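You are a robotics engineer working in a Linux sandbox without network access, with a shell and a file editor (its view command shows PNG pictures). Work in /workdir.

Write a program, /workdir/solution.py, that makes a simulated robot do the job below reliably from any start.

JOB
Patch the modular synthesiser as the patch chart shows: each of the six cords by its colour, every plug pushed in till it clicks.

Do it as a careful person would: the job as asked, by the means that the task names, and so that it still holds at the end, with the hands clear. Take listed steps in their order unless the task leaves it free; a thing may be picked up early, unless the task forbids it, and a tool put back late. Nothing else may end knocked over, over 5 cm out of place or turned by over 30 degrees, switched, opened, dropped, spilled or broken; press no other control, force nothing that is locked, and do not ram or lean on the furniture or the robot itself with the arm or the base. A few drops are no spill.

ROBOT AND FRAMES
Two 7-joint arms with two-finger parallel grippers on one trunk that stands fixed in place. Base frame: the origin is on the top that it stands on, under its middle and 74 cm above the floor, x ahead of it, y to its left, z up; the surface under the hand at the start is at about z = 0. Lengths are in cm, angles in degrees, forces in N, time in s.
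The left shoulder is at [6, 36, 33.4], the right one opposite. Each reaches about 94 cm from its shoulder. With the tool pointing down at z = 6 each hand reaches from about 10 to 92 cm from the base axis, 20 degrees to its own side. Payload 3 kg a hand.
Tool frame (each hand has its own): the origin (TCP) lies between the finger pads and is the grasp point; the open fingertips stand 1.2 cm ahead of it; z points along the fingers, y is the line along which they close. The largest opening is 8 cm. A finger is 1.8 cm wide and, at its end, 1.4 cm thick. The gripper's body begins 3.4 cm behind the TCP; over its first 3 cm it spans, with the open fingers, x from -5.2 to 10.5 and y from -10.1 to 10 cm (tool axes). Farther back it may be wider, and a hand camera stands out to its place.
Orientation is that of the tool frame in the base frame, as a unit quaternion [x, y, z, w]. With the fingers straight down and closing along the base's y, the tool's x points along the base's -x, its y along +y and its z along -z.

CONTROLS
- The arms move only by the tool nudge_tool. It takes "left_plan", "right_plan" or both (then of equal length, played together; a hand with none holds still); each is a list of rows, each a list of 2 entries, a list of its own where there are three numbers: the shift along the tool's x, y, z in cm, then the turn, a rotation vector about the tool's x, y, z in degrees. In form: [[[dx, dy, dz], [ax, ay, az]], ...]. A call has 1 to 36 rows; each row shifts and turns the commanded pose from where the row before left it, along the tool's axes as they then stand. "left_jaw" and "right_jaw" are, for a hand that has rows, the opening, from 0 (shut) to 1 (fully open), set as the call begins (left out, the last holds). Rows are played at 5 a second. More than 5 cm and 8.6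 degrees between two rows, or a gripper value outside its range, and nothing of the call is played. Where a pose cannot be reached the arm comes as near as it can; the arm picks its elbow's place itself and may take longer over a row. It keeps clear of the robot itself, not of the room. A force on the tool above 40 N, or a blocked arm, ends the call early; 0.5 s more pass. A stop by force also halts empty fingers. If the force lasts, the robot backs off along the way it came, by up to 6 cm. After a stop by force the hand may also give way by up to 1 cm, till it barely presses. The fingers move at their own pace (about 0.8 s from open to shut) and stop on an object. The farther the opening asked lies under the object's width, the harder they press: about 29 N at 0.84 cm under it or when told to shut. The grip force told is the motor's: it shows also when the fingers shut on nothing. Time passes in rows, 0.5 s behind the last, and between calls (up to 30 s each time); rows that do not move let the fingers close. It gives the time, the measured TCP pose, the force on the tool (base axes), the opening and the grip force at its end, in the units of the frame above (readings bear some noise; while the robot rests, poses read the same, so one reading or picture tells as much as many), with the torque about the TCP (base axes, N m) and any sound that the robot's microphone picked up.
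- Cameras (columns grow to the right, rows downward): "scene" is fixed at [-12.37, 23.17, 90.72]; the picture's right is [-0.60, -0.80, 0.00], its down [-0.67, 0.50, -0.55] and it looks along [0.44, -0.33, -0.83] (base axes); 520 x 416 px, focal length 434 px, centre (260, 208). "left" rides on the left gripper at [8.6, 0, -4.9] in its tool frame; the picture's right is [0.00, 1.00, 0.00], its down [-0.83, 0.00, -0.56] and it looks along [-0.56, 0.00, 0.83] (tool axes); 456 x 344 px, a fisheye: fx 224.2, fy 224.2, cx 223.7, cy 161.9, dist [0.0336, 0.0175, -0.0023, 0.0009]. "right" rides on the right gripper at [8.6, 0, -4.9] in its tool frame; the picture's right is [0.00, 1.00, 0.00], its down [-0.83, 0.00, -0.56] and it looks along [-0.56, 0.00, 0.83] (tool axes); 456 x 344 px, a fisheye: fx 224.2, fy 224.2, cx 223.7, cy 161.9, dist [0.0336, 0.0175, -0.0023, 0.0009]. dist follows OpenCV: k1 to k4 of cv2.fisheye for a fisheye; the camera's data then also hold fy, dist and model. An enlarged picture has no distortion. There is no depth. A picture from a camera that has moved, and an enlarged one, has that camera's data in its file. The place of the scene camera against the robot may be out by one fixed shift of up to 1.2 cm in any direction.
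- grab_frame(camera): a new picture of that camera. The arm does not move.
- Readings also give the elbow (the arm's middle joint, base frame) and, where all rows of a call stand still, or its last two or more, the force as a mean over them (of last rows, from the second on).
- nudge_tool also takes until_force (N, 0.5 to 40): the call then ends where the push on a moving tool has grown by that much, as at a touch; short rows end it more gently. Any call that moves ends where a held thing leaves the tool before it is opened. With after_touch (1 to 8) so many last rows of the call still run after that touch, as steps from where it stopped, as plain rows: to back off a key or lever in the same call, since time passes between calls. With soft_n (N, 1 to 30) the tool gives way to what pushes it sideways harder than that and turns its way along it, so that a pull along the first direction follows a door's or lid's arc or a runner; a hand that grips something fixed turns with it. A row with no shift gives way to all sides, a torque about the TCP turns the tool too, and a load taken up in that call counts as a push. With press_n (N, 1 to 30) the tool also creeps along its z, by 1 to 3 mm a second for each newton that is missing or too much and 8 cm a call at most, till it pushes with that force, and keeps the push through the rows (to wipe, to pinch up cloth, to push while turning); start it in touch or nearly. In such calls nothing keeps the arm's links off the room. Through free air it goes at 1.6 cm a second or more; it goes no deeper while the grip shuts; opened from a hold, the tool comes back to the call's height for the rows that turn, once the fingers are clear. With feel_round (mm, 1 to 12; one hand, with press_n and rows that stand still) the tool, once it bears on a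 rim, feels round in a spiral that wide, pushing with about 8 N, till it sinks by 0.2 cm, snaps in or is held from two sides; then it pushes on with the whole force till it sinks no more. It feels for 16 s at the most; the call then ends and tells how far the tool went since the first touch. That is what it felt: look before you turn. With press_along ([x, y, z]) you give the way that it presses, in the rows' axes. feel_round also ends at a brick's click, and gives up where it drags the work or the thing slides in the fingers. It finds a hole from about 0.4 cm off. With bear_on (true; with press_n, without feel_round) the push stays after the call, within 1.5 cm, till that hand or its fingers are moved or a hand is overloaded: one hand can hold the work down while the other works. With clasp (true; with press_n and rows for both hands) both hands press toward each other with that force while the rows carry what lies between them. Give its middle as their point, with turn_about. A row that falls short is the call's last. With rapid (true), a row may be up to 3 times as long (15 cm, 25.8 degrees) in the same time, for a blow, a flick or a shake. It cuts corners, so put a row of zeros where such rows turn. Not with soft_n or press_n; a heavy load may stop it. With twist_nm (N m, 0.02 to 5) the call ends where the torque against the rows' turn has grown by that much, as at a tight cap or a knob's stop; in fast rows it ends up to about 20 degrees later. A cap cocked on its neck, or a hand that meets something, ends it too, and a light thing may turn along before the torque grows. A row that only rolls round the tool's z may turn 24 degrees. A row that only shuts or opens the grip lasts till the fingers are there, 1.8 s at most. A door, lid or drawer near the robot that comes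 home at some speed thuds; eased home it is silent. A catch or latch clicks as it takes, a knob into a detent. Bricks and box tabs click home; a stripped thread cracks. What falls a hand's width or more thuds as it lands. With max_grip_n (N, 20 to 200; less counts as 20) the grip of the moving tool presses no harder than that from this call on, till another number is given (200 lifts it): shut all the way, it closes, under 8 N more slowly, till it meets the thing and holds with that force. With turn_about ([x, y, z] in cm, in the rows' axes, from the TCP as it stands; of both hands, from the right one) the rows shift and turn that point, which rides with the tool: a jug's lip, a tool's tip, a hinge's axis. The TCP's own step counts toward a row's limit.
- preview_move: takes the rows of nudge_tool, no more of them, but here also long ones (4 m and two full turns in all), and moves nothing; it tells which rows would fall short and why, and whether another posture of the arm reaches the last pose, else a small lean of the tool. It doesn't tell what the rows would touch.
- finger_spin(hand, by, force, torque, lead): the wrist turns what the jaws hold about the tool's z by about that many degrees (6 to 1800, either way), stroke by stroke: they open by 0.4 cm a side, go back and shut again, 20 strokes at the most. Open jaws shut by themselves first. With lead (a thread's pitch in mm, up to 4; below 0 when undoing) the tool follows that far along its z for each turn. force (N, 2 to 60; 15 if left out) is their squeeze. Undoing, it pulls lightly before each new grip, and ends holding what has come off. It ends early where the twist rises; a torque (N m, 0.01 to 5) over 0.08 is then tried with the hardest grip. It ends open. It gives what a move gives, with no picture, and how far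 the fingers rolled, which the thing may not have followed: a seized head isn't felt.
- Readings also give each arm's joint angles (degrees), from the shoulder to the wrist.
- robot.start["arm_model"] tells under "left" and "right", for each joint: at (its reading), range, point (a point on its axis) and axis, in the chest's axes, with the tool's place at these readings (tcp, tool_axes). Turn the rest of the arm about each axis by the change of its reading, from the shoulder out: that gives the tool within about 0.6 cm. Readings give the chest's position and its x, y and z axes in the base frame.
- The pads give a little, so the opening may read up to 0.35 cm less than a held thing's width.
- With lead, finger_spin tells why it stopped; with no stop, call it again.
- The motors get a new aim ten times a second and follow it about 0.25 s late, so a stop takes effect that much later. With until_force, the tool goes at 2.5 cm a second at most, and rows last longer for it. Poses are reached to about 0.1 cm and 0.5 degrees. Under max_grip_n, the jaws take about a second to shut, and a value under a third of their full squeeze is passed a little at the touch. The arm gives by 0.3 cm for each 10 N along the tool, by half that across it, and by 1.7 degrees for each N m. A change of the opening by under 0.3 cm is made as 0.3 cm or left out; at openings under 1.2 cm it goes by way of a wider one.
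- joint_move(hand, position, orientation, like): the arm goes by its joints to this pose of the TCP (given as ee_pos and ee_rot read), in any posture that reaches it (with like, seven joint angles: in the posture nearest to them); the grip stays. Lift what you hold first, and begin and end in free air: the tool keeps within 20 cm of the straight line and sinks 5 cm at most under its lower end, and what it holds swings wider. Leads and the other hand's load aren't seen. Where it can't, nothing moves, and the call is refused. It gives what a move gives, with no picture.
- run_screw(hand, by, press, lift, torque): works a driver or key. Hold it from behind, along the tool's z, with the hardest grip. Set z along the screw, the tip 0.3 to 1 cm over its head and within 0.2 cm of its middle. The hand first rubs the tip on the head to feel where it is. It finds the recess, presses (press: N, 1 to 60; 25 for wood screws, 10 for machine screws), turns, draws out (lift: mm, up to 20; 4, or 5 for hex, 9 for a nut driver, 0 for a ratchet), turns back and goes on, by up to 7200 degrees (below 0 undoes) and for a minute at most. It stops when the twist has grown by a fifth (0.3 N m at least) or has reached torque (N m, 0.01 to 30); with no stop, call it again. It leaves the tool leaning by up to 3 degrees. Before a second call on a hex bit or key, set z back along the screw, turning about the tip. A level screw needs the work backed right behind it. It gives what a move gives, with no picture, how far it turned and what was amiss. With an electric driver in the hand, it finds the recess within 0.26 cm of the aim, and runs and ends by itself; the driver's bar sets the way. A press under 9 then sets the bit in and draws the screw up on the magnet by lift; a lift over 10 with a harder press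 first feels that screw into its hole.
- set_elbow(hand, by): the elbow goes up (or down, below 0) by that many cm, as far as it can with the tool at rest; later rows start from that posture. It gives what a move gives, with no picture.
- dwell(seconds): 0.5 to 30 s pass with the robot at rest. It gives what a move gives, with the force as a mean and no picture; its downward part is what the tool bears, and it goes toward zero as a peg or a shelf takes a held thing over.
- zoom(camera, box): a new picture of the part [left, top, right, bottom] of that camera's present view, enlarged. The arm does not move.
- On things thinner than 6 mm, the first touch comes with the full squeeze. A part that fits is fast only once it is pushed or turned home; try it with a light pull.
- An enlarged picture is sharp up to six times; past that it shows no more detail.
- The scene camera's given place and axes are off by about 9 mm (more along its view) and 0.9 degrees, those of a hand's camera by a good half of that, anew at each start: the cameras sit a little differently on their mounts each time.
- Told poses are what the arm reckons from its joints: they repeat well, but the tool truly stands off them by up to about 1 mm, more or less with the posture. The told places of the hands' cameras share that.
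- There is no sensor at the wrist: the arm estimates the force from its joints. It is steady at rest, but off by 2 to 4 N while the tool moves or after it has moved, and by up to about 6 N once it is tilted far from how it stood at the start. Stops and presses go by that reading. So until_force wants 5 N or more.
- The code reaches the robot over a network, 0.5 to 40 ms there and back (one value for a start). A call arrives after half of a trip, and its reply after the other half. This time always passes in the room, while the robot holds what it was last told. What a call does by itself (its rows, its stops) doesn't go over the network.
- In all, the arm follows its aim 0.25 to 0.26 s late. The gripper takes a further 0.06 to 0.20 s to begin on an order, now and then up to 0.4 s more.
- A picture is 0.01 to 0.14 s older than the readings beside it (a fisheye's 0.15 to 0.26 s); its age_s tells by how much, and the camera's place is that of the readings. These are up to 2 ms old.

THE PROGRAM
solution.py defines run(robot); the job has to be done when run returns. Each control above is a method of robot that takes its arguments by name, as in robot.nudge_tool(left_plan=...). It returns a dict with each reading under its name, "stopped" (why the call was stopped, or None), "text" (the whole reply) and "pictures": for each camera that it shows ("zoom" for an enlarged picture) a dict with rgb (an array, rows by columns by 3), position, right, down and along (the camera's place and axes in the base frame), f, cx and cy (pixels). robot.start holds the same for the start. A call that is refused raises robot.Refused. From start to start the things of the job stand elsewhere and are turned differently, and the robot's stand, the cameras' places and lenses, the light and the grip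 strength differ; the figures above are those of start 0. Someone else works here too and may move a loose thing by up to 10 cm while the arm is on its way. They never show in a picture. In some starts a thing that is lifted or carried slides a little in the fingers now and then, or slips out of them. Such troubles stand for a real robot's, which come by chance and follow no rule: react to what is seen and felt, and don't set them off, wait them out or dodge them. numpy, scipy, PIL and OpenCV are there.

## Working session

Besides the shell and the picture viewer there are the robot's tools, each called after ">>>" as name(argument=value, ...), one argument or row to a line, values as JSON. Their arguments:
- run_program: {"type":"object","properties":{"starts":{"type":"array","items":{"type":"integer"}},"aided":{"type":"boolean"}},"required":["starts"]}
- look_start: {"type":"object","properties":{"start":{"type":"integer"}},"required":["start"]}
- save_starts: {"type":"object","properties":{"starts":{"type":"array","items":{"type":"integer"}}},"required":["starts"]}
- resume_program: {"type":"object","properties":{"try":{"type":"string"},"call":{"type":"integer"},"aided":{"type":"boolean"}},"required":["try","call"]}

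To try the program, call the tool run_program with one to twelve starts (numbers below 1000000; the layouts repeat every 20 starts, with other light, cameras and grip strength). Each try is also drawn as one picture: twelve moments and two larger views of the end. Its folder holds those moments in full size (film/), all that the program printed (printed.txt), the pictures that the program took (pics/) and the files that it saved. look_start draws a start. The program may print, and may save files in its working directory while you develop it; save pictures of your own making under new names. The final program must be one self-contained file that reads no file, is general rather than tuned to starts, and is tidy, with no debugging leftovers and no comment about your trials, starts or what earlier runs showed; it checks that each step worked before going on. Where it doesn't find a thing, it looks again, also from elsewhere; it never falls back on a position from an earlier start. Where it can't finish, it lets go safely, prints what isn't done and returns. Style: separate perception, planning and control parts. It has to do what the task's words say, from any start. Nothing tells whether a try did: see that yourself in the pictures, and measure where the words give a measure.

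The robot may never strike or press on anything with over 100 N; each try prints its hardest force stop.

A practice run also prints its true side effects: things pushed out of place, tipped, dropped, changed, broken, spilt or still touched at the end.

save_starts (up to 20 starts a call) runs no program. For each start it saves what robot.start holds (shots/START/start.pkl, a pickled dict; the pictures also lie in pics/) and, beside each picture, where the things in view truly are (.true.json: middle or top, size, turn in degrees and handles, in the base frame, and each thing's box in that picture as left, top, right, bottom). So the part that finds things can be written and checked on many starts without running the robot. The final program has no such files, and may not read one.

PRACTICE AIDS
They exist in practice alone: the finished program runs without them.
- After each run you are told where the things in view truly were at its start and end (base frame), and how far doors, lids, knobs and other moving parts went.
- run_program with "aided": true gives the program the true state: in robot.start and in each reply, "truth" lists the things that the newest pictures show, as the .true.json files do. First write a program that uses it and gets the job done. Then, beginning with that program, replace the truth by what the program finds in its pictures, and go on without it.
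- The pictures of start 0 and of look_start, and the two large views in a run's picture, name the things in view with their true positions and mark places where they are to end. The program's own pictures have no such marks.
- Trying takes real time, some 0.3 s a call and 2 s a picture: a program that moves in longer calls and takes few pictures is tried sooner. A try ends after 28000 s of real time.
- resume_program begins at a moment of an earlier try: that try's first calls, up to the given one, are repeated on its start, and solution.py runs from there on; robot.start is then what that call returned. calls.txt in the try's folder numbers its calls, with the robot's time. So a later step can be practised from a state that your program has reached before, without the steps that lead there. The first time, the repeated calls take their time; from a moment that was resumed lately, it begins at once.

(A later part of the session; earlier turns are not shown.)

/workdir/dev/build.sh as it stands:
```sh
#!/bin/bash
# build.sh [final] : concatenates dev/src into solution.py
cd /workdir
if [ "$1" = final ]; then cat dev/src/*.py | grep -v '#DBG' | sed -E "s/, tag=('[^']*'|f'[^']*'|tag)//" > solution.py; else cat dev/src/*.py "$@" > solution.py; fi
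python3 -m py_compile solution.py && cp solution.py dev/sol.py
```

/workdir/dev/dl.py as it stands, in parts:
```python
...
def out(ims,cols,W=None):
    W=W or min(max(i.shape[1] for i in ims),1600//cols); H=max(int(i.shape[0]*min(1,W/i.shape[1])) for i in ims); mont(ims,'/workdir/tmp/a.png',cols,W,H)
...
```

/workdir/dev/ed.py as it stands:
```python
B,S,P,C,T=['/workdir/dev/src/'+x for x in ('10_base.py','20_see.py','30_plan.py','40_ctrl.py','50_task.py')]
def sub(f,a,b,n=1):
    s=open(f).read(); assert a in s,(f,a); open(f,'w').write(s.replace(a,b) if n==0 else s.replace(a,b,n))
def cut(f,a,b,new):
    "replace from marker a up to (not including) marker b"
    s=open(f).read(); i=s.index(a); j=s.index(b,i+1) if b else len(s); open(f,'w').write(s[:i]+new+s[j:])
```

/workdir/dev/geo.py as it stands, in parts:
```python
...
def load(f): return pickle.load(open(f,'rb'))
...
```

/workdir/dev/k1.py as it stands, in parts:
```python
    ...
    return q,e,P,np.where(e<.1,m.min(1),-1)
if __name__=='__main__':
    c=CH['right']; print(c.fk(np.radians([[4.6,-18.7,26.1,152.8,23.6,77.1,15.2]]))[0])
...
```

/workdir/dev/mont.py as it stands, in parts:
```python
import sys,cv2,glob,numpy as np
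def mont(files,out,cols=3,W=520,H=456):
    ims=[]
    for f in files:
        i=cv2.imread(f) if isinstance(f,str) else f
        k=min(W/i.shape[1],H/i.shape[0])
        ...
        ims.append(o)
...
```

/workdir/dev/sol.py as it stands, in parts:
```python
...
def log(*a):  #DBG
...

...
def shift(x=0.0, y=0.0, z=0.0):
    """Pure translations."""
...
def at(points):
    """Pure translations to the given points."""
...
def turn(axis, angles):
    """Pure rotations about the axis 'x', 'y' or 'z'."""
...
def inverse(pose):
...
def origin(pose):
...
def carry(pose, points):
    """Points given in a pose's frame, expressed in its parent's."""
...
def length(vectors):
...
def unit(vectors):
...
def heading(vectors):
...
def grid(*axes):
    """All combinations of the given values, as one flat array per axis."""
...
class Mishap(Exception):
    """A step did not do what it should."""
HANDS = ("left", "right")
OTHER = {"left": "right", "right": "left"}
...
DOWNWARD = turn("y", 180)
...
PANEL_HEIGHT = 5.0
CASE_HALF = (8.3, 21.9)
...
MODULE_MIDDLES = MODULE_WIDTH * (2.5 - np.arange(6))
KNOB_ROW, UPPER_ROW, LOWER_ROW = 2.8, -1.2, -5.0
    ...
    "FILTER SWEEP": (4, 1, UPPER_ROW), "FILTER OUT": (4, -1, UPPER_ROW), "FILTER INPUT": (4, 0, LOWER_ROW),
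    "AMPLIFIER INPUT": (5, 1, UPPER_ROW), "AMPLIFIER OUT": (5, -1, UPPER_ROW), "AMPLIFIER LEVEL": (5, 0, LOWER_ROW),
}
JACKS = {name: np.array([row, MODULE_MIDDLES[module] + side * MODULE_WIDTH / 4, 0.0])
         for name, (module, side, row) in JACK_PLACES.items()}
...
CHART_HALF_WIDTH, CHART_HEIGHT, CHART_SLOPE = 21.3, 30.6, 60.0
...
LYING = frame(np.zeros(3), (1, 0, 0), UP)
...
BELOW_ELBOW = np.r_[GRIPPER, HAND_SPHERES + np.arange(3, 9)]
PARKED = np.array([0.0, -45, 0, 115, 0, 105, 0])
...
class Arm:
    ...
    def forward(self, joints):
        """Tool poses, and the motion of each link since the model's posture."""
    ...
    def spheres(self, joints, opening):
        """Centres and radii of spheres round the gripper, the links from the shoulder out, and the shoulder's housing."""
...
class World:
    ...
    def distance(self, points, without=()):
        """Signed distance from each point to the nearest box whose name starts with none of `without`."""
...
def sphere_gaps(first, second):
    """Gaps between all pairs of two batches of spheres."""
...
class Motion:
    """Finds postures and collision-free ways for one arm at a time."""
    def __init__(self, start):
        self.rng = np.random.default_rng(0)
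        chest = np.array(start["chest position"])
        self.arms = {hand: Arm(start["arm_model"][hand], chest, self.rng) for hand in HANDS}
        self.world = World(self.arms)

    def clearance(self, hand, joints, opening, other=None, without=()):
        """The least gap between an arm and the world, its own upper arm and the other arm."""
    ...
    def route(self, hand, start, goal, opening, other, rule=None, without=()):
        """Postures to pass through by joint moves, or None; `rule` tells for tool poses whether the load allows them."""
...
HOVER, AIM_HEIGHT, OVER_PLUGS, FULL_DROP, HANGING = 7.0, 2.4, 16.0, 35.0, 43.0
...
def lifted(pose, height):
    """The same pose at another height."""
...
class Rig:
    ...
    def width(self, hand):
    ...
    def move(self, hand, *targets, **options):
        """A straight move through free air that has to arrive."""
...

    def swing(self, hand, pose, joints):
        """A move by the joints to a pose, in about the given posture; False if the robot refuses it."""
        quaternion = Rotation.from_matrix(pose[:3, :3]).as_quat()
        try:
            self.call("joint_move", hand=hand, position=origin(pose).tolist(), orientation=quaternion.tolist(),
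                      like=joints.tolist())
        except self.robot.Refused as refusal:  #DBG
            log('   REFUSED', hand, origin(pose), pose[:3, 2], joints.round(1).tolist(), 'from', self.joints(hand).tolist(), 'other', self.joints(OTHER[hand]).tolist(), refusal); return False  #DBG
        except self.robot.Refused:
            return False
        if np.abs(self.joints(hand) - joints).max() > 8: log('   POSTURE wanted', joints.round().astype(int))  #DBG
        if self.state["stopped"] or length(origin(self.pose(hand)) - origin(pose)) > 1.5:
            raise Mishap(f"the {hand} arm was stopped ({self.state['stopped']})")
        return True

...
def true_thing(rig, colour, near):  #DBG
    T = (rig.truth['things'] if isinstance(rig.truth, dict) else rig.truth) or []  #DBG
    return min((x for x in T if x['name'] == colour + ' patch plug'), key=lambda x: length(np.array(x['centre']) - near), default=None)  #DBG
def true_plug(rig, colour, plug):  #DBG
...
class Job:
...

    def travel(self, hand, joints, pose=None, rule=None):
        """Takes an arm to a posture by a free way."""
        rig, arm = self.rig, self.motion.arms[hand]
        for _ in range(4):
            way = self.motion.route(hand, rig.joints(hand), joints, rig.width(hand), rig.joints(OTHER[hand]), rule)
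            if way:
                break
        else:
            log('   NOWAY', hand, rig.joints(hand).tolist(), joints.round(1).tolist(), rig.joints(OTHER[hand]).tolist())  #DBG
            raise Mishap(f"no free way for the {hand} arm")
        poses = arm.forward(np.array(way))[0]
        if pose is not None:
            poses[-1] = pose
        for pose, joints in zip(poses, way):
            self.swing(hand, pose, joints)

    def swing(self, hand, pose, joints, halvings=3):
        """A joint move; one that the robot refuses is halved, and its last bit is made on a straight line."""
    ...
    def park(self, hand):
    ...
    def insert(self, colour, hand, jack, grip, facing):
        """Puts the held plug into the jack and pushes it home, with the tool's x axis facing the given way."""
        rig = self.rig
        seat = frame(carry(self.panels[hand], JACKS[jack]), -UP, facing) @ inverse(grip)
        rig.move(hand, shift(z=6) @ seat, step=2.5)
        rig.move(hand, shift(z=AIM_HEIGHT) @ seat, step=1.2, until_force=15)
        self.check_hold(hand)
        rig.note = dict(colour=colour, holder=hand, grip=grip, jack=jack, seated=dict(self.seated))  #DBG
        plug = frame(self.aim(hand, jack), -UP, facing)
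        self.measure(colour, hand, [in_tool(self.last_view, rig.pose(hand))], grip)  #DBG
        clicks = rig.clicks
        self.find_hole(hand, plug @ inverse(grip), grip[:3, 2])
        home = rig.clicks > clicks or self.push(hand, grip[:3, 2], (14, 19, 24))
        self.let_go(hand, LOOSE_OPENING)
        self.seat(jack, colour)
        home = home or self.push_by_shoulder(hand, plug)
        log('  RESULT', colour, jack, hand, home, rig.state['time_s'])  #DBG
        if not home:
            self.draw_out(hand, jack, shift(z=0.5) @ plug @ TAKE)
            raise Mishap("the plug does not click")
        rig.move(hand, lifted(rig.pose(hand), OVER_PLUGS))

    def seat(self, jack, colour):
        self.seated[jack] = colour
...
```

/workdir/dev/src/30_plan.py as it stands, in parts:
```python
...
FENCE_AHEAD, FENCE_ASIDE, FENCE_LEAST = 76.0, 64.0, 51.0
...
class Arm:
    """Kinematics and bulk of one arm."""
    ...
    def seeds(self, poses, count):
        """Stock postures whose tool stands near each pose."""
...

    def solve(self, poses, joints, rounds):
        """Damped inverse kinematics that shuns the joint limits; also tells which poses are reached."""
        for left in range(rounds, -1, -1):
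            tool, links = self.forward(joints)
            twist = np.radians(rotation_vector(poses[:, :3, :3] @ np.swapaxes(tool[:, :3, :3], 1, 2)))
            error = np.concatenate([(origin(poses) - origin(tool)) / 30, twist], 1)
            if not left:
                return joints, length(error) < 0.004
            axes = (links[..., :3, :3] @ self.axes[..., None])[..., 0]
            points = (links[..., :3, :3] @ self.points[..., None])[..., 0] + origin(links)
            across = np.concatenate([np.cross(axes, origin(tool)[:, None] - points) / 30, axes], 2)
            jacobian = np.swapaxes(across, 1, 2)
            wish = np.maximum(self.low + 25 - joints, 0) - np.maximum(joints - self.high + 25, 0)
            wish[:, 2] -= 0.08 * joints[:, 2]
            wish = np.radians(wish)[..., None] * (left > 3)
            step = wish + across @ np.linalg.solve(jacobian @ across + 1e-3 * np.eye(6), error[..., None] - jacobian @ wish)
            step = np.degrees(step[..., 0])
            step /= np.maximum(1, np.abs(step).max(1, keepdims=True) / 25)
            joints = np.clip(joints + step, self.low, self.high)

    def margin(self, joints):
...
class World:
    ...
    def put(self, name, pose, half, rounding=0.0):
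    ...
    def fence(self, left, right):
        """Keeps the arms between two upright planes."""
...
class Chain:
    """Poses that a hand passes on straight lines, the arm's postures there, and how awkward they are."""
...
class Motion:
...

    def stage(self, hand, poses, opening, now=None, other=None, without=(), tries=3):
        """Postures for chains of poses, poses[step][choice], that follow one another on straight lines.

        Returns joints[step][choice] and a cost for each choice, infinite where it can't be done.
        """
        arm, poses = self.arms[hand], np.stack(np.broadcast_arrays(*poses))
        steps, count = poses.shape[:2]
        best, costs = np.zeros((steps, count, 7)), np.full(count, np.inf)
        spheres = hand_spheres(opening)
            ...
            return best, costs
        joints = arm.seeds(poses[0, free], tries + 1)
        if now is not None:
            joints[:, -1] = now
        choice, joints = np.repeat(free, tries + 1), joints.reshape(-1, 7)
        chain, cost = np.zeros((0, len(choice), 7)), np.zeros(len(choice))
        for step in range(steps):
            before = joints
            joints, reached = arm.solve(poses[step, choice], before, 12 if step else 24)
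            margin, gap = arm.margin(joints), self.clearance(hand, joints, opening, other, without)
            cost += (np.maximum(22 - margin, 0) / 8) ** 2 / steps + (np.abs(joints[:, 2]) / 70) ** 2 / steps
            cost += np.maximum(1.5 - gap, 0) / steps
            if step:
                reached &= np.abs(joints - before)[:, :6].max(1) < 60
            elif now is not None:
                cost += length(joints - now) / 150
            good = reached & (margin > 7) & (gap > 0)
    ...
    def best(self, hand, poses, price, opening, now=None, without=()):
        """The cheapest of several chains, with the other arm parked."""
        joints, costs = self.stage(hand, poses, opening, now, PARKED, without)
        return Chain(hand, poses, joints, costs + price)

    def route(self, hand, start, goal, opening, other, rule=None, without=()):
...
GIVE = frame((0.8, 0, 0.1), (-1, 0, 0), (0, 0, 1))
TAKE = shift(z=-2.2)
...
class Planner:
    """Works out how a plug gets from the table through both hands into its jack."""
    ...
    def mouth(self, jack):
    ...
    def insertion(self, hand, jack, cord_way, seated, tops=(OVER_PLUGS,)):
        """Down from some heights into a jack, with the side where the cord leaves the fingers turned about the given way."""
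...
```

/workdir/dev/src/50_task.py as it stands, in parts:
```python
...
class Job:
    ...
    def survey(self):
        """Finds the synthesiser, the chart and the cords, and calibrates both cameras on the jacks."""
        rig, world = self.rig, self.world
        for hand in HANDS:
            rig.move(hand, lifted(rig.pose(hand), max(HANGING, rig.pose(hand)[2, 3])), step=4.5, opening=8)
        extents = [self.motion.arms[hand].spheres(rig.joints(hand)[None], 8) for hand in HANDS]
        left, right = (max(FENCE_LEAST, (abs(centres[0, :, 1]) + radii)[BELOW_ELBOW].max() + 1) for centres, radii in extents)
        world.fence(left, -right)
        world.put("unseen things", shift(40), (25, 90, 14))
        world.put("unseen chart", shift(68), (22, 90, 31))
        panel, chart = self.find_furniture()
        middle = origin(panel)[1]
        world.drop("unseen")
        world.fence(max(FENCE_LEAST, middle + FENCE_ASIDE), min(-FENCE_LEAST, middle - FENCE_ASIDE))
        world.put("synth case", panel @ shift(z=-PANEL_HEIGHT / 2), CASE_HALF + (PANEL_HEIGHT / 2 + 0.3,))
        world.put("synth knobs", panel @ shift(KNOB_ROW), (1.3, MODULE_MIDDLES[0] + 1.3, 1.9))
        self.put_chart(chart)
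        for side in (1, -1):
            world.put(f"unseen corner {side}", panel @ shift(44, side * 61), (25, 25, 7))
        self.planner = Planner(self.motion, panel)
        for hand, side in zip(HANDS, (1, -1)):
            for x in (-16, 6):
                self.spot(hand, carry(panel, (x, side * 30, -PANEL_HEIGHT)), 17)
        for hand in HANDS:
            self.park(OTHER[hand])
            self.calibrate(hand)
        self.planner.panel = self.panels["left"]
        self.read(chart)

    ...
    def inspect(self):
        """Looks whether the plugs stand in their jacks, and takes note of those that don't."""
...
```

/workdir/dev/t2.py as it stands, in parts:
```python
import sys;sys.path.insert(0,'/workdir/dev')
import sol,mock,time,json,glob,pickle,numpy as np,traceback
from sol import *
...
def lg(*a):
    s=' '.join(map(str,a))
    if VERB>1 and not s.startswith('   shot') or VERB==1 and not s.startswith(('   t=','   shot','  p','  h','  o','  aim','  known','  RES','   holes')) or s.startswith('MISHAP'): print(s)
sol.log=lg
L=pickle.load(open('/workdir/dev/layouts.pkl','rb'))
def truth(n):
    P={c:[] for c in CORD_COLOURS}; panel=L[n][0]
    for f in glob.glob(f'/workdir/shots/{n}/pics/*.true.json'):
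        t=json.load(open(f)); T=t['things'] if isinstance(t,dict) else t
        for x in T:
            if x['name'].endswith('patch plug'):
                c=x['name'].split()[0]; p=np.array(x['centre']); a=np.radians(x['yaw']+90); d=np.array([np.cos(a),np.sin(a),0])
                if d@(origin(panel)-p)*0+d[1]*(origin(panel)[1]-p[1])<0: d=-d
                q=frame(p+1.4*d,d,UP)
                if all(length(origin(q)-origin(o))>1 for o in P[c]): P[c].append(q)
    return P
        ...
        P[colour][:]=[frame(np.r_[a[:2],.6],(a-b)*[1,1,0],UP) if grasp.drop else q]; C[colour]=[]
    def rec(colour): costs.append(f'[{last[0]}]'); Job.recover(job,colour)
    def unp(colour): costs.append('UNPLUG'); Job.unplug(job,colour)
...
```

```bash
cd /workdir/dev; pkill -f t2.py; python3 - <<'E'
from ed import *
f='/workdir/dev/t2.py'
sub(f," or s.startswith('MISHAP'): print(s)",": print(s)\n    if s.startswith('   NOWAY') and os.environ.get('STOP'): print(s); pickle.dump((job.world.boxes,a,n),open('/workdir/tmp/noway.pkl','wb')); sys.exit()")
sub(f,"costs.append(f'[{last[0]}]')","costs.append('['+''.join(w[0] for w in last[0].split()[3:])+']')")
sub(f,"import sol,mock","import os,sol,mock")
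E
cat > nw.py <<'E'
import sys;sys.path.insert(0,'/workdir/dev')
from sol import *
import pickle
boxes,a,n=pickle.load(open('/workdir/tmp/noway.pkl','rb'))
m=Motion(pickle.load(open(f'/workdir/shots/{n}/start.pkl','rb'))); m.world.boxes=boxes
h=a[1]; s,g,o=map(np.array,a[2:5]); print(h,s.round(),g.round(),o.round())
for t in np.linspace(0,1,9):
    q=(s+t*(g-s))[None]; c,r=m.arms[h].spheres(q,2); G=sphere_gaps((c,r),m.arms[OTHER[h]].spheres(o[None],8))[0]
    w=m.world.distance(c[0,BELOW_ELBOW])-r[BELOW_ELBOW]
    print(round(t,2),origin(m.arms[h].forward(q)[0][0]),m.clearance(h,q,2,o),'world',w.min().round(1),w.argmin(),'other',G.min().round(1),np.unravel_index(G.argmin(),G.shape))
E
cd ../tmp/m; for n in 0 2; do STOP=1 python3 ../../dev/t2.py 0 $n | cut -c1-100; python3 ../../dev/nw.py; done
```

```text
   NOWAY left [63.11384755693247, -5.1425998064174046, 0.04012990719616581, 154.64929706172506, 0.01
left [ 63.  -5.   0. 155.   0.  30.  93.] [  0. -45.   0. 115.   0. 105.   0.] [49. 28.  6. 79. 11. 89. 40.]
0.0 [24.41 -0.36 16.  ] [4.46] world 5.9 3 other 5.0 (np.int64(31), np.int64(31))
0.12 [30.37  0.88 21.47] [0.67] world 8.1 24 other 0.7 (np.int64(31), np.int64(31))
0.25 [35.67  3.79 27.41] [-7.25] world 5.8 24 other -7.3 (np.int64(20), np.int64(31))
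0.38 [39.81  8.17 33.65] [-10.73] world 4.0 24 other -10.7 (np.int64(20), np.int64(31))
0.5 [42.37 13.66 40.  ] [-12.95] world 2.9 24 other -12.9 (np.int64(18), np.int64(32))
0.62 [43.06 19.76 46.27] [-10.51] world 2.5 24 other -10.5 (np.int64(13), np.int64(32))
0.75 [41.72 25.92 52.25] [-5.75] world 2.9 24 other -5.8 (np.int64(6), np.int64(32))
0.88 [38.4  31.52 57.76] [2.47] world 4.1 24 other 2.5 (np.int64(6), np.int64(32))
1.0 [33.31 36.02 62.6 ] [4.18] world 4.2 12 other 10.5 (np.int64(6), np.int64(32))
   NOWAY right [55.19376939818576, 0.1763188755862425, 0.4683001735488463, 148.0179089912888, -0.000
right [  55.    0.    0.  148.   -0.   32. -184.] [  0. -45.   0. 115.   0. 105.   0.] [35. 33. 24. 78. 13. 83. 64.]
0.0 [31.05  0.68 16.  ] [2.58] world 5.9 0 other 2.6 (np.int64(31), np.int64(31))
0.12 [36.3  -1.52 21.8 ] [-3.14] world 10.4 24 other -3.1 (np.int64(20), np.int64(31))
0.25 [40.64 -5.11 27.97] [-10.59] world 7.8 24 other -10.6 (np.int64(20), np.int64(31))
0.38 [43.69 -9.83 34.33] [-10.96] world 5.8 24 other -11.0 (np.int64(19), np.int64(32))
0.5 [ 45.15 -15.34  40.7 ] [-10.57] world 4.4 24 other -10.6 (np.int64(18), np.int64(32))
0.62 [ 44.84 -21.19  46.91] [-5.76] world 3.8 24 other -5.8 (np.int64(21), np.int64(32))
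0.75 [ 42.69 -26.9   52.75] [2.66] world 3.9 24 other 2.7 (np.int64(21), np.int64(32))
0.88 [ 38.78 -31.99  58.04] [4.81] world 4.8 24 other 8.6 (np.int64(12), np.int64(32))
1.0 [ 33.32 -35.99  62.62] [4.63] world 4.6 6 other 14.0 (np.int64(12), np.int64(32))
```

```bash
cd /workdir/dev; python3 - <<'E'
from ed import *
cut(T,'    def travel(self','    def swing(self','''    def follow(self, hand, joints, pose=None, rule=None):
        """Takes an arm to a posture by a free way; False if none is found."""
        rig = self.rig
        ways = (self.motion.route(hand, rig.joints(hand), joints, rig.width(hand), rig.joints(OTHER[hand]), rule) for _ in range(3))
        way = next(filter(None, ways), None)
        if way is None:
            log('   NOWAY', hand, rig.joints(hand).tolist(), joints.round(1).tolist(), rig.joints(OTHER[hand]).tolist())  #DBG
            return False
        poses = self.motion.arms[hand].forward(np.array(way))[0]
        if pose is not None:
            poses[-1] = pose
        for pose, joints in zip(poses, way):
            self.swing(hand, pose, joints)
        return True

    def travel(self, hand, joints, pose=None, rule=None):
        """The same, but it has to arrive; the other arm makes room if need be, unless it holds something."""
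        other_is_free = not self.held or self.held[0] == hand
        if not (self.follow(hand, joints, pose, rule)
                or other_is_free and self.follow(OTHER[hand], PARKED) and self.follow(hand, joints, pose, rule)):
            raise Mishap(f"no free way for the {hand} arm")

''')
sub(T,'''        rig.move(hand, lifted(rig.pose(hand), OVER_PLUGS))
''','''        rig.move(hand, lifted(rig.pose(hand), OVER_PLUGS))
        self.park(hand)
''')
E
./build.sh; cd ../tmp/m; cat > ../../dev/t10.py <<'E'
import sys;sys.path.insert(0,'/workdir/dev')
import pickle,json,glob,numpy as np
from sol import *
L=pickle.load(open('/workdir/dev/layouts.pkl','rb'))
for n in range(20):
    panel,chart=L[n]; st=pickle.load(open(f'/workdir/shots/{n}/start.pkl','rb')); P={}
    for f in glob.glob(f'/workdir/shots/{n}/pics/*.true.json'):
        t=json.load(open(f)); T=t['things'] if isinstance(t,dict) else t
        for x in T:
            if x['name'].endswith('patch plug'): P.setdefault(x['name'][0],set()).add(tuple(np.round(x['centre'][:2]).astype(int).tolist()))
    print(n,origin(panel)[:2].round(),round(heading(panel[:3,0])),'sh',np.round(st['arm_model']['left']['point'][1])[:2],' '.join(f"{c}{sorted(v)[0]}".replace(' ','') for c,v in sorted(P.items())))
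E
python3 ../../dev/t10.py; python3 ../../dev/t2.py 1 11 | head -12 | cut -c1-200;  python3 ../../dev/t2.py 1 1 | head -32 | cut -c1-200
```

```text
0 [ 30. -16.] 0 sh [ 6. 36.] b(42,14) g(18,-44) o(24,-47) p(40,-44) r(14,7) y(27,13)
1 [ 27. -16.] 0 sh [ 6. 36.] b(39,6) g(10,-46) o(23,-43) r(15,-3) y(25,10)
2 [32. 13.] 0 sh [ 6. 36.] b(47,32) g(14,-9) o(30,-14) r(20,36) y(29,45)
3 [ 37. -19.] 0 sh [ 6. 36.] b(41,12) g(19,-44) o(27,-42) p(39,-49) r(12,-1) y(23,9)
4 [ 33. -17.] 0 sh [ 6. 36.] b(46,9) g(21,-47) o(26,-43) p(36,-46) r(14,6) y(29,16)
5 [ 34. -18.] 1 sh [ 6. 36.] b(47,13) g(13,-45) o(30,-44) r(18,8) y(26,10)
6 [33. -5.] 0 sh [ 6. 36.] b(43,23) g(20,-25) o(28,-35) r(22,19) y(30,20)
7 [34. -6.] 0 sh [ 6. 36.] b(45,17) g(20,-32) o(30,-34) r(17,21) y(30,24)
8 [ 34. -16.] 0 sh [ 6. 36.] b(39,13) g(16,-43) o(26,-42) r(10,5) y(20,4)
9 [ 33. -16.] 0 sh [ 6. 36.] b(43,8) g(12,-46) o(18,-37) r(18,10) y(28,9)
10 [ 35. -16.] 2 sh [ 6. 36.] b(46,6) g(22,-41) o(30,-45) r(8,6) y(31,11)
11 [ 32. -12.] 0 sh [ 6. 36.] b(40,19) g(17,-29) o(20,-39) r(20,12) y(29,18)
12 [ 32. -20.] -1 sh [ 6. 36.] b(36,16) g(20,-42) o(30,-47) r(12,-1) y(25,10)
13 [ 34. -16.] 0 sh [ 6. 36.] b(39,10) g(22,-42) o(27,-43) p(45,-42) r(9,6) y(29,8)
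14 [32. 12.] -3 sh [ 6. 36.] b(38,43) g(10,-6) o(15,-6) r(20,41) y(27,41)
15 [ 33. -13.] 1 sh [ 6. 36.] b(43,15) g(22,-43) o(20,-31) r(12,11) y(31,18)
16 [ 34. -17.] 1 sh [ 6. 36.] b(40,12) g(20,-45) o(30,-49) r(9,6) y(20,-2)
17 [ 32. -16.] 0 sh [ 6. 36.] b(42,13) g(17,-41) o(30,-49) r(10,6) y(26,9)
18 [32. -5.] 0 sh [ 6. 36.] b(41,24) g(17,-38) o(28,-34) r(16,11) y(28,19)
19 [32. -6.] 0 sh [ 6. 36.] b(42,19) g(17,-27) o(29,-38) r(19,25) y(25,17)
patch {'red': ['KEYS PITCH', 'OSCILLATOR PITCH'], 'yellow': ['KEYS GATE', 'ENVELOPE GATE'], 'blue': ['OSCILLATOR TRIANGLE', 'FILTER INPUT'], 'green': ['WOBBLE SINE', 'FILTER SWEEP'], 'orange': ['FILTE
   plan right pick inf crowd 0.0
   plan left pick inf crowd 0.0
   plan right pick inf crowd 0.0
   plan left pick inf crowd 0.0
MISHAP green no hand can take it 36.3
   plan right pick inf crowd 0.0
   plan left pick inf crowd 0.0
   plan right pick inf crowd 0.0
   plan left pick inf crowd 0.0
MISHAP green no hand can take it 46.8
   plan right pick inf crowd 0.0
patch {'red': ['KEYS PITCH', 'OSCILLATOR PITCH'], 'yellow': ['KEYS GATE', 'ENVELOPE GATE'], 'blue': ['OSCILLATOR TRIANGLE', 'FILTER INPUT'], 'green': ['WOBBLE SINE', 'FILTER SWEEP'], 'orange': ['FILTE
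   plan right pick inf crowd 0.0
   restage right drop 22.293702348835055 [ 10.09 -62.19] [ 0.08  0.3  -0.95] costs 4.8 1.7 2.7 [ 26.8  -65.39] [ 10.47 -72.55] ['right']
RESTAGE green 43.2
   plan right pick 1.1 crowd 0.0
     try WOBBLE SINE landing 10.7 [41.17 -2.92] insertion 0.0 handover 1.9 [ 33.83 -11.41  21.9 ] [-0.49 -0.87 -0.07]
PLAN green 13.8 right WOBBLE SINE 75.7 (array([41.17, -2.92,  0.6 ]), np.float64(50.0))
  measured green right change [0. 0. 0.] [0. 0. 0.] 1.0 
  measured green left change [0. 0. 0.] [0. 0. 0.] 1.0 
  measured green left change [0. 0. 0.] [0. 0. 0.] 1.0 
   plan right pick inf crowd 0.0
   plan right pick inf crowd 0.0
UNPLUG green WOBBLE SINE left
   plan right pick 1.4 crowd 0.0
     try WOBBLE SINE landing 10.7 [41.17 -2.92] insertion 0.0 handover 1.7 [ 34.76 -12.71  22.99] [-0.51 -0.86 -0.1 ]
PLAN green 13.9 right WOBBLE SINE 196.9 (array([41.17, -2.92,  0.6 ]), np.float64(50.0))
  measured green right change [0. 0. 0.] [0. 0. 0.] 1.0 
  measured green left change [0. 0. 0.] [0. 0. 0.] 1.0 
  measured green left change [0. 0. 0.] [0. 0. 0.] 1.0 
   plan right pick inf crowd 0.0
   plan right pick inf crowd 0.0
UNPLUG green WOBBLE SINE left
   plan right pick 1.5 crowd 0.0
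     try WOBBLE SINE landing 10.7 [41.17 -2.92] insertion 0.0 handover 2.0 [ 34.41 -12.92  24.06] [ 0.19 -0.94 -0.3 ]
PLAN green 14.2 right WOBBLE SINE 322.9 (array([41.17, -2.92,  0.6 ]), np.float64(50.0))
  measured green right change [0. 0. 0.] [0. 0. 0.] 1.0 
  measured green left change [0. 0. 0.] [0. 0. 0.] 1.0 
  measured green left change [0. 0. 0.] [0. 0. 0.] 1.0 
   plan right pick inf crowd 0.0
   restage right drop None [ 26.08 -40.2 ] [-0.2   0.49 -0.85] costs 3.0 1.9 12.7 [ 38.19 -57.57] [ 17.72 -65.63] ['right']
RESTAGE orange 400.4
   plan right pick inf crowd 0.0Traceback (most recent call last):
  File "/workdir/tmp/m/../../dev/t2.py", line 62, in <module>
    print(n,origin(panel)[1].round(),' '.join(costs),job.undone(),'sim',round(R.t),'cpu',round(time.time()-t),flush=True)
    ~~~~~^^^^^^^^^^^^^^^^^^^^^^^^^^^^^^^^^^^^^^^^^^^^^^^^^^^^^^^^^^^^^^^^^^^^^^^^^^^^^^^^^^^^^^^^^^^^^^^^^^^^^^^^^^^^^^^^
BrokenPipeError: [Errno 32] Broken pipe
```

```bash
cd /workdir/dev; cat > t11.py <<'E'
"feasibility maps: t11.py n..."
import sys;sys.path.insert(0,'/workdir/dev')
from dl import *
import pickle,json
sol.log=lambda *a:0
L=pickle.load(open('/workdir/dev/layouts.pkl','rb'))
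def setup(n):
    panel,chart=L[n]; m=Motion(pickle.load(open(f'/workdir/shots/{n}/start.pkl','rb'))); w=m.world; mid=origin(panel)[1]
    w.fence(max(FENCE_LEAST, mid + FENCE_ASIDE), min(-FENCE_LEAST, mid - FENCE_ASIDE))
    w.put("synth case", panel @ shift(z=-PANEL_HEIGHT / 2), CASE_HALF + (PANEL_HEIGHT / 2 + 0.3,))
    w.put("synth knobs", panel @ shift(KNOB_ROW), (1.3, MODULE_MIDDLES[0] + 1.3, 1.9))
    w.put("chart", chart @ shift(CHART_HEIGHT / 2, 0, -3), (CHART_HEIGHT / 2, CHART_HALF_WIDTH, 3), 1.5)
    for side in (1, -1): w.put(f"unseen corner {side}", panel @ shift(44, side * 61), (25, 25, 7))
    return m,panel,chart
if __name__=='__main__':
  ims=[]
  for n in map(int,sys.argv[1:]):
    m,panel,chart=setup(n); S=5; mid=origin(panel)[1]
    px=lambda p:(int((mid+70-p[1])*S),int((72-p[0])*S))
    X,Y=np.meshgrid(72-np.arange(85*S)/S,mid+70-np.arange(140*S)/S,indexing='ij')
    im=np.full(X.shape+(3,),255,np.uint8); im[m.world.distance(np.stack([X,Y,0*X+3],-1),('table',))<0]=170
    x,y,a=grid(np.arange(-8,68,4.),np.arange(-62,63,4.)+mid,np.arange(0,360,45))
    P=shift(x,y,.6)@turn('z',a)@LYING
    for h,col,o in (('left',(0,0,255),0),('right',(255,0,0),2)):
        c=m.stage(h,[P@GIVE,lifted(P@GIVE,10)],2.5,None,PARKED,('table',),1)[1]
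        for p in P[c<4]: cv2.line(im,tuple(np.add(px(origin(p)),o)),tuple(np.add(px(carry(p,(0,0,1.5))),o)),col,1)
    for j in JACKS: cv2.circle(im,px(carry(panel,JACKS[j])),2,(0,0,0),-1)
    for j in ('WOBBLE SINE','AMPLIFIER INPUT') if mid<0 else ('KEYS PITCH','FILTER SWEEP'): cv2.circle(im,px(carry(panel,JACKS[j])),27*S,(0,150,0),1)
    pl=Planner(m,panel); print(n,{j[:3]+j.split()[1][:3]:''.join(h[0] for h in HANDS if pl.insertion(h,j,panel[:3,0],{}).cost<6) for j in JACKS})
    ims.append(im)
  out(ims,2)
E
python3 t11.py 1 11 14 6
```

```text
1 {'KEYPIT': 'lr', 'KEYGAT': 'lr', 'OSCPIT': 'lr', 'OSCSQU': 'lr', 'OSCTRI': 'lr', 'ENVGAT': 'lr', 'ENVINV': 'lr', 'ENVOUT': 'l', 'WOBSIN': 'l', 'WOBRAM': 'l', 'FILSWE': 'l', 'FILOUT': 'l', 'FILINP': 'l', 'AMPINP': 'l', 'AMPOUT': 'l', 'AMPLEV': ''}
11 {'KEYPIT': 'lr', 'KEYGAT': 'lr', 'OSCPIT': 'lr', 'OSCSQU': 'lr', 'OSCTRI': 'lr', 'ENVGAT': 'lr', 'ENVINV': 'lr', 'ENVOUT': 'lr', 'WOBSIN': 'lr', 'WOBRAM': 'lr', 'FILSWE': 'lr', 'FILOUT': 'l', 'FILINP': 'l', 'AMPINP': 'l', 'AMPOUT': 'l', 'AMPLEV': 'l'}
14 {'KEYPIT': 'r', 'KEYGAT': 'r', 'OSCPIT': 'r', 'OSCSQU': 'lr', 'OSCTRI': 'r', 'ENVGAT': 'lr', 'ENVINV': 'lr', 'ENVOUT': 'lr', 'WOBSIN': 'lr', 'WOBRAM': 'lr', 'FILSWE': 'lr', 'FILOUT': 'lr', 'FILINP': 'lr', 'AMPINP': 'lr', 'AMPOUT': 'lr', 'AMPLEV': 'lr'}
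6 {'KEYPIT': 'lr', 'KEYGAT': 'lr', 'OSCPIT': 'lr', 'OSCSQU': 'lr', 'OSCTRI': 'lr', 'ENVGAT': 'lr', 'ENVINV': 'lr', 'ENVOUT': 'lr', 'WOBSIN': 'lr', 'WOBRAM': 'lr', 'FILSWE': 'lr', 'FILOUT': 'lr', 'FILINP': 'lr', 'AMPINP': 'l', 'AMPOUT': 'l', 'AMPLEV': 'l'}
```

View /workdir/tmp/a.png

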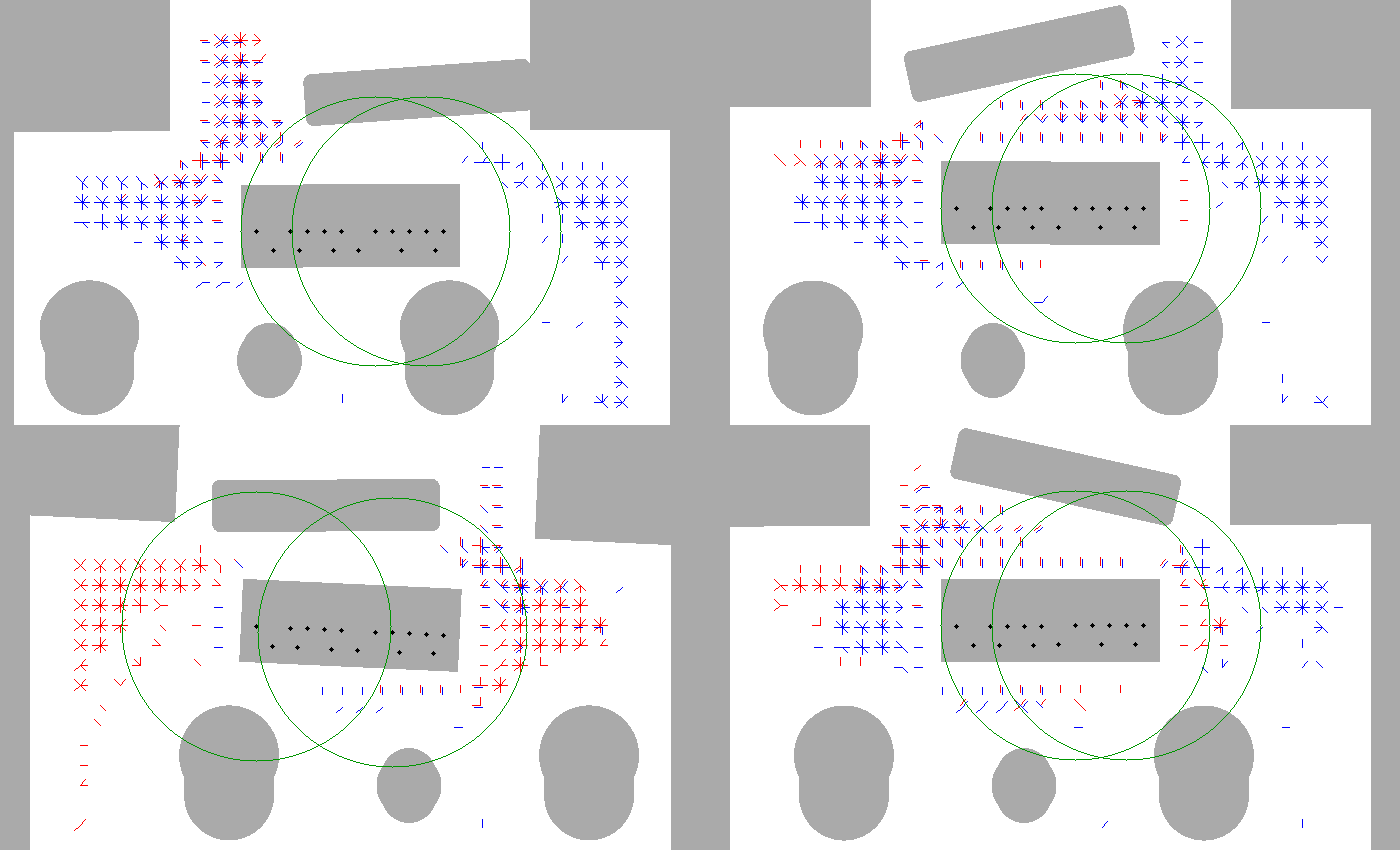

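```bash
cd /workdir/dev; cat > t12.py <<'E'
"area (cm2 x heading share) where the second plug can be picked, per cord"
from t11 import *
PATCH={'red':['KEYS PITCH','OSCILLATOR PITCH'],'yellow':['KEYS GATE','ENVELOPE GATE'],'blue':['OSCILLATOR TRIANGLE','FILTER INPUT'],'green':['WOBBLE SINE','FILTER SWEEP'],'orange':['FILTER OUT','AMPLIFIER INPUT'],'purple':['ENVELOPE OUT','AMPLIFIER LEVEL']}
def hold(lean): return shift(-.4,0,-.8)@turn('y',-90-lean)@turn('z',0)@shift(.9*(1 if lean<=0 else 1),0,-1.2)
def hold(lean): return shift(-.2 if lean else -.4,0,-.8)@turn('y',lean)@shift(1.2,0,.9)@inverse(shift(.8,0,.1))@GIVE
for n in map(int,sys.argv[1:]):
    m,panel,chart=setup(n); mid=origin(panel)[1]; pl=Planner(m,panel)
    x,y,a=grid(np.arange(0,60,3.),np.arange(-48,49,3.)+mid,np.arange(0,360,30))
    P=shift(x,y,.6)@turn('z',a)@LYING; P=P[m.world.distance(origin(P),('table',))>2.5]
    ok={(h,l):m.stage(h,[P@hold(l),P@hold(l)@shift(z=-7)],2.5,None,PARKED,('table',),1)[1]<5 for h in HANDS for l in (0,-12,8)}
    ins={j:[h for h in HANDS if pl.insertion(h,j,panel[:3,0],{}).cost<6] for j in JACKS}; row=[]
    for c,js in PATCH.items():
        res=[]
        for leans in ((0,),(0,-12,8)):
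            best=0
            for f,s in (js,js[::-1]):
                if not ins[f]: continue
                d=(origin(P)-pl.mouth(f))*[1,1,0]; near=(length(d)<28)&(length(d)>12)&((unit(d)*P[:,:3,2]).sum(1)>.5)
                g=np.zeros(len(P),bool)
                for h in ins[s]:
                    for l in leans: g|=ok[OTHER[h],l]
                best=max(best,(near&g).sum()*9/4)
            res.append(int(best))
        row.append(f'{c[0]}{res[0]}/{res[1]}')
    print(n,origin(panel)[:2].round(),' '.join(row),[j for js in PATCH.values() for j in js if not ins[j]],flush=True)
print(hold(-12))
E
(python3 t12.py 0 1 2 3 4 5 6 7 8 9 > ../tmp/m/a.txt & python3 t12.py 10 11 12 13 14 15 16 17 18 19 > ../tmp/m/b.txt; wait); cat ../tmp/m/a.txt ../tmp/m/b.txt | grep -v '^ \[\|^\[\[' ; tail -4 ../tmp/m/a.txt
```

```text
0 [ 30. -16.] r254/387 y231/357 b166/283 g148/276 o229/411 p222/407 []
1 [ 27. -16.] r337/465 y328/443 b247/348 g67/180 o105/274 p0/0 ['AMPLIFIER LEVEL']
2 [32. 13.] r247/461 y209/427 b261/429 g333/508 o414/603 p337/488 []
3 [ 37. -19.] r573/733 y510/675 b324/483 g263/407 o326/506 p351/542 []
4 [ 33. -17.] r470/639 y409/551 b270/405 g146/258 o225/382 p238/411 []
5 [ 34. -18.] r391/535 y337/479 b211/353 g182/308 o247/400 p258/429 []
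6 [33. -5.] r432/618 y400/569 b339/497 g207/369 o222/391 p195/346 []
7 [34. -6.] r470/733 y420/648 b380/623 g333/594 o364/616 p328/567 []
8 [ 34. -16.] r353/506 y310/443 b213/360 g213/357 o297/465 p290/465 []
9 [ 33. -16.] r492/697 y450/639 b362/537 g371/549 o438/645 p400/582 []
10 [ 35. -16.] r479/675 y425/605 b263/443 g211/344 o276/436 p294/477 []
11 [ 32. -12.] r326/504 y285/445 b243/420 g245/434 o301/519 p290/497 []
12 [ 32. -20.] r528/693 y472/623 b330/468 g166/315 o254/436 p249/441 []
13 [ 34. -16.] r355/510 y299/450 b200/344 g207/346 o288/452 p274/454 []
14 [32. 12.] r189/333 y155/306 b240/346 g283/416 o373/510 p319/420 []
15 [ 33. -13.] r366/526 y310/456 b207/337 g144/279 o207/369 p207/396 []
16 [ 34. -17.] r369/519 y324/456 b216/353 g216/351 o303/468 p312/486 []
17 [ 32. -16.] r513/722 y470/650 b387/573 g229/423 o283/495 p283/490 []
18 [32. -5.] r355/531 y328/477 b281/409 g243/375 o265/441 p227/384 []
19 [32. -6.] r261/389 y227/335 b157/236 g157/272 o186/328 p168/306 []
[[-0.21  0.   -0.98  0.79]
 [ 0.    1.    0.    0.  ]
 [ 0.98  0.   -0.21  0.33]
 [ 0.    0.    0.    1.  ]]
```

```bash
cd /workdir/dev; cat > t13.py <<'E'
from t11 import *
for n in map(int,sys.argv[1:]):
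    m,panel,chart=setup(n); pl=Planner(m,panel)
    for j in ('AMPLIFIER LEVEL','FILTER INPUT'):
      tools = panel @ at(JACKS[j]) @ turn("z", np.arange(0, 360, 10)) @ DOWNWARD @ TAKE
      for sw in (None,-30,-15,0,15,30,45):
        o=None if sw is None else PARKED+np.eye(7)[0]*sw
        J,c=m.stage('left',[lifted(tools,16),tools],1.9,None,o,('synth',))
        print(n,j,pl.mouth(j),sw,np.isfinite(c).sum(),c.min().round(1),J[1,c.argmin()].round(), m.clearance('left',J[:,c.argmin()],2,o,('synth',)))
E
python3 t13.py 1; cd ../runs; cat 021_start25/log.txt | grep -vE "^   t=" | cut -c1-200 | head -40
```

```text
1 AMPLIFIER LEVEL [ 21.97 -33.21   5.  ] None 0 inf [0. 0. 0. 0. 0. 0. 0.] [4.2 4.2]
1 AMPLIFIER LEVEL [ 21.97 -33.21   5.  ] -30 0 inf [0. 0. 0. 0. 0. 0. 0.] [4.2 4.2]
1 AMPLIFIER LEVEL [ 21.97 -33.21   5.  ] -15 0 inf [0. 0. 0. 0. 0. 0. 0.] [4.2 4.2]
1 AMPLIFIER LEVEL [ 21.97 -33.21   5.  ] 0 0 inf [0. 0. 0. 0. 0. 0. 0.] [4.2 4.2]
1 AMPLIFIER LEVEL [ 21.97 -33.21   5.  ] 15 0 inf [0. 0. 0. 0. 0. 0. 0.] [4.2 4.2]
1 AMPLIFIER LEVEL [ 21.97 -33.21   5.  ] 30 0 inf [0. 0. 0. 0. 0. 0. 0.] [4.2 4.2]
1 AMPLIFIER LEVEL [ 21.97 -33.21   5.  ] 45 0 inf [0. 0. 0. 0. 0. 0. 0.] [4.2 4.2]
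1 FILTER INPUT [ 21.95 -26.41   5.  ] None 15 0.0 [ 73.  38.   3. 105.  -3.  37. -32.] [1.78 1.7 ]
1 FILTER INPUT [ 21.95 -26.41   5.  ] -30 0 inf [0. 0. 0. 0. 0. 0. 0.] [4.2 4.2]
1 FILTER INPUT [ 21.95 -26.41   5.  ] -15 0 inf [0. 0. 0. 0. 0. 0. 0.] [4.2 4.2]
1 FILTER INPUT [ 21.95 -26.41   5.  ] 0 1 1.7 [  39.   47.   40.  103.  -41.   46. -189.] [0.32 0.6 ]
1 FILTER INPUT [ 21.95 -26.41   5.  ] 15 15 0.3 [  65.   38.   11.  105.  -11.   38. -107.] [1.03 1.56]
1 FILTER INPUT [ 21.95 -26.41   5.  ] 30 15 0.0 [ 73.  38.   3. 105.  -3.  37. -32.] [1.78 1.7 ]
1 FILTER INPUT [ 21.95 -26.41   5.  ] 45 15 0.0 [ 73.  38.   3. 105.  -3.  37. -32.] [1.78 1.7 ]
PARK -39
PREV [ 32.35 -32.26  15.93] every row is in reach
NO [ 32.35 -32.26  15.93] [68.5 43.4  0.5 79.7 -0.5 57.  19.2] it found no way there; nothing moved
NO [ 32.35 -32.26  15.93] [72.2 43.5 -4.4 79.7  3.5 57.1 57.1] it found no way there; nothing moved
NO [ 32.35 -32.26  15.93] [ 83.9  45.3 -20.3  79.3  16.8  58.4 100.4] it found no way there; nothing moved
PREV [ 26.58 -37.54  11.  ] left hand would fall short: row 1 (row 1: the arm would meet the other arm; short by 8.0 cm and 64.0 degrees; no clear posture reaches the last pose from here; it does with
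NO [ 26.58 -37.54  11.  ] [  67.7   55.3   10.2   66.9   -9.7   58.7 -161. ] it found no way there; nothing moved
NO [ 26.58 -37.54  11.  ] [  56.    59.1   29.3   66.   -28.4   61.8 -193.2] it found no way there; nothing moved
NO [ 26.58 -37.54  11.  ] [  70.8   54.9    5.5   67.    -5.2   58.4 -123. ] it found no way there; nothing moved
NO [ 26.58 -37.54  11.  ] [ 74.7  54.8  -0.6  67.    0.6  58.3 -75.6] it found no way there; nothing moved
NO [ 28.58 -37.54  11.  ] [  66.7   56.7   10.    64.2   -9.6   59.9 -162.7] it found no way there; nothing moved
NO [ 30.58 -37.54  11.  ] [  65.6   58.4    9.8   61.    -9.5   61.4 -164.3] it found no way there; nothing moved
NO [ 26.58 -35.54  11.  ] [  66.4   50.8   10.5   75.1   -9.9   55.1 -160.9] it found no way there; nothing moved
NO [ 26.58 -33.54  11.  ] [  65.1   47.    10.9   82.1  -10.    51.9 -160.9] it found no way there; nothing moved
NO [ 26.58 -31.54  11.  ] [  63.9   43.5   11.2   88.4  -10.1   49.1 -161. ] it found no way there; nothing moved
NO [ 26.58 -28.54  11.  ] [  62.1   38.9   11.6   96.8  -10.2   45.4 -161.3] it found no way there; nothing moved
PARK 0
PREV [ 32.35 -32.26  15.93] every row is in reach
PREV [ 26.58 -37.54  11.  ] left hand would fall short: row 1 (row 1: the arm would meet the other arm; short by 6.0 cm and 48.0 degrees; another posture of the arm reaches the last pose)
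NO [ 26.58 -37.54  11.  ] [  67.7   55.3   10.2   66.9   -9.7   58.7 -161. ] it found no way there; nothing moved
NO [ 26.58 -37.54  11.  ] [  70.8   54.9    5.5   67.    -5.2   58.4 -123. ] it found no way there; nothing moved
NO [ 26.58 -37.54  11.  ] [ 74.7  54.8  -0.6  67.    0.6  58.3 -75.6] it found no way there; nothing moved
```

```bash
cd /workdir/dev; cat > t13.py <<'E'
from t11 import *
m,panel,chart=setup(1); pl=Planner(m,panel); arm=m.arms['left']
import re,inspect,textwrap
src=textwrap.dedent(inspect.getsource(Arm.solve)).replace('wish[:, 2] -= 0.08 * joints[:, 2]','wish[:, 2] -= 0.8 * (joints[:, 2]-self.sw)'); exec(src); Arm.solve=solve
for j in ('AMPLIFIER LEVEL',):
  for tilt in (0,6,12):
    tools = panel @ at(JACKS[j]) @ turn('y',tilt)@turn("z", np.arange(0, 360, 10)) @ DOWNWARD @ TAKE
    for q3 in (-60,-30,0,30,60,80):
        arm.sw=q3; J,ok=arm.solve(tools,arm.seeds(tools,2)[:,0],40); ok&=arm.margin(J)>7; r=[]
        for sw in (None,0,20,40,60):
            c=np.where(ok,m.clearance('left',J,2,None if sw is None else PARKED+np.eye(7)[0]*sw,('synth',)),-99); r.append(c.max())
        print(tilt,q3,np.round(r,1),J[c.argmax()].round())
E
python3 t13.py
```

```text
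0 -60 [ -9.5 -11.4  -9.5  -9.5  -9.5] [ 119.   70.  -60.   82.   63.   65. -182.]
0 -30 [-8.1 -8.1 -8.1 -8.1 -8.1] [  95.   50.  -22.   86.   23.   48. -195.]
0 0 [-1.  -3.6 -1.  -1.  -3.7] [  69.   48.    9.   86.  -10.   46. -197.]
0 30 [ 0.7 -1.1  0.7 -0.  -3.7] [  46.   57.   40.   84.  -42.   54. -202.]
0 60 [ 0.7  0.7  0.7 -0.  -3.7] [  34.   72.   63.   82.  -67.   67. -193.]
0 80 [ 0.7  0.7  0.7 -0.  -3.7] [  30.   82.   74.   82.  -79.   76. -201.]
6 -60 [-10.4 -10.5 -10.4 -10.4 -10.4] [ 116.   70.  -60.   80.   67.   70. -174.]
6 -30 [-6.6 -6.6 -6.6 -6.6 -6.6] [  92.   51.  -21.   84.   28.   52. -200.]
6 0 [-0.2 -3.1 -0.2 -0.2 -2. ] [  76.   48.    0.   85.    8.   49. -119.]
6 30 [ 1.6  0.3  1.6  1.6 -2. ] [  46.   57.   39.   83.  -33.   54. -198.]
6 60 [ 1.6  1.6  1.6  1.6 -2. ] [  32.   74.   65.   81.  -63.   67. -197.]
6 80 [ 1.6  1.6  1.6  1.6 -2. ] [  29.   82.   74.   80.  -73.   74. -195.]
12 -60 [-10.8 -10.8 -10.8 -10.8 -10.8] [ 112.   68.  -57.   78.   68.   74. -196.]
12 -30 [-6.7 -6.7 -6.7 -6.7 -6.7] [  93.   53.  -24.   81.   37.   58. -196.]
12 0 [ 0.4 -1.9  0.4  0.4  0.1] [ 74.  50.  -0.  82.  15.  52. -55.]
12 30 [2.6 1.7 2.6 2.6 0.1] [ 51.  55.  30.  82. -16.  53. -79.]
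12 60 [2.6 2.6 2.6 2.6 0.1] [  31.   76.   66.   79.  -58.   67. -201.]
12 80 [2.6 2.6 2.6 2.6 0.1] [  29.   83.   74.   78.  -68.   73. -199.]
```

```bash
cd /workdir/dev; python3 - <<'E'
from ed import *
sub(P,'''    def solve(self, poses, joints, rounds):
        """Damped inverse kinematics that shuns the joint limits; also tells which poses are reached."""''','''    def solve(self, poses, joints, rounds, swivel=0.0):
        """Damped inverse kinematics that shuns the limits and tends to a swivel of the elbow; tells which poses are reached."""''')
sub(P,'wish[:, 2] -= 0.08 * joints[:, 2]','wish[:, 2] += 0.1 * (swivel - joints[:, 2])')
sub(P,'without=(), tries=3):','without=(), tries=3, swivel=0.0):')
sub(P,'arm.solve(poses[step, choice], before, 12 if step else 24)','arm.solve(poses[step, choice], before, 12 if step else 24, swivel)')
sub(P,'''        """The cheapest of several chains, with the other arm parked."""
        joints, costs = self.stage(hand, poses, opening, now, PARKED, without)
        return Chain(hand, poses, joints, costs + price)
''','''        """The cheapest of several chains, with the other arm parked; the elbow swings out only where that helps."""
        chains = []
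        for swivel in (0, 65, -65):
            joints, costs = self.stage(hand, poses, opening, now, PARKED, without, swivel=swivel)
            chains.append(Chain(hand, poses, joints, costs + price + abs(swivel) / 60))
            if chains[0].cost < np.min(price) + 3:
                break
        return min(chains, key=lambda chain: chain.cost)
''')
E
./build.sh; sed -e 's/for l in (0,-12,8)}/for l in (0,-12,8)}; ok.update({(h,l):m.stage(h,[P@GIVE,P@GIVE@shift(z=-7)],2.5,None,PARKED,("table",),1,swivel=l)[1]<5 for h in HANDS for l in (65,-65)})/; s/for leans in ((0,),(0,-12,8))/for leans in ((0,),(0,65,-65),(0,-12,8))/; s/{res\[1\]}/{res[1]}\/{res[2]}/; /^print/d' t12.py > t14.py; python3 t14.py 1 14 19
```

```text
1 [ 27. -16.] r337/373/461 y328/355/443 b247/267/348 g65/123/180 o101/202/272 p0/0/0 ['AMPLIFIER LEVEL']
14 [32. 12.] r180/249/330 y150/216/301 b238/261/344 g283/317/409 o375/416/504 p319/348/416 []
19 [32. -6.] r263/333/387 y229/281/333 b157/202/236 g159/236/270 o186/292/328 p168/274/306 []
```

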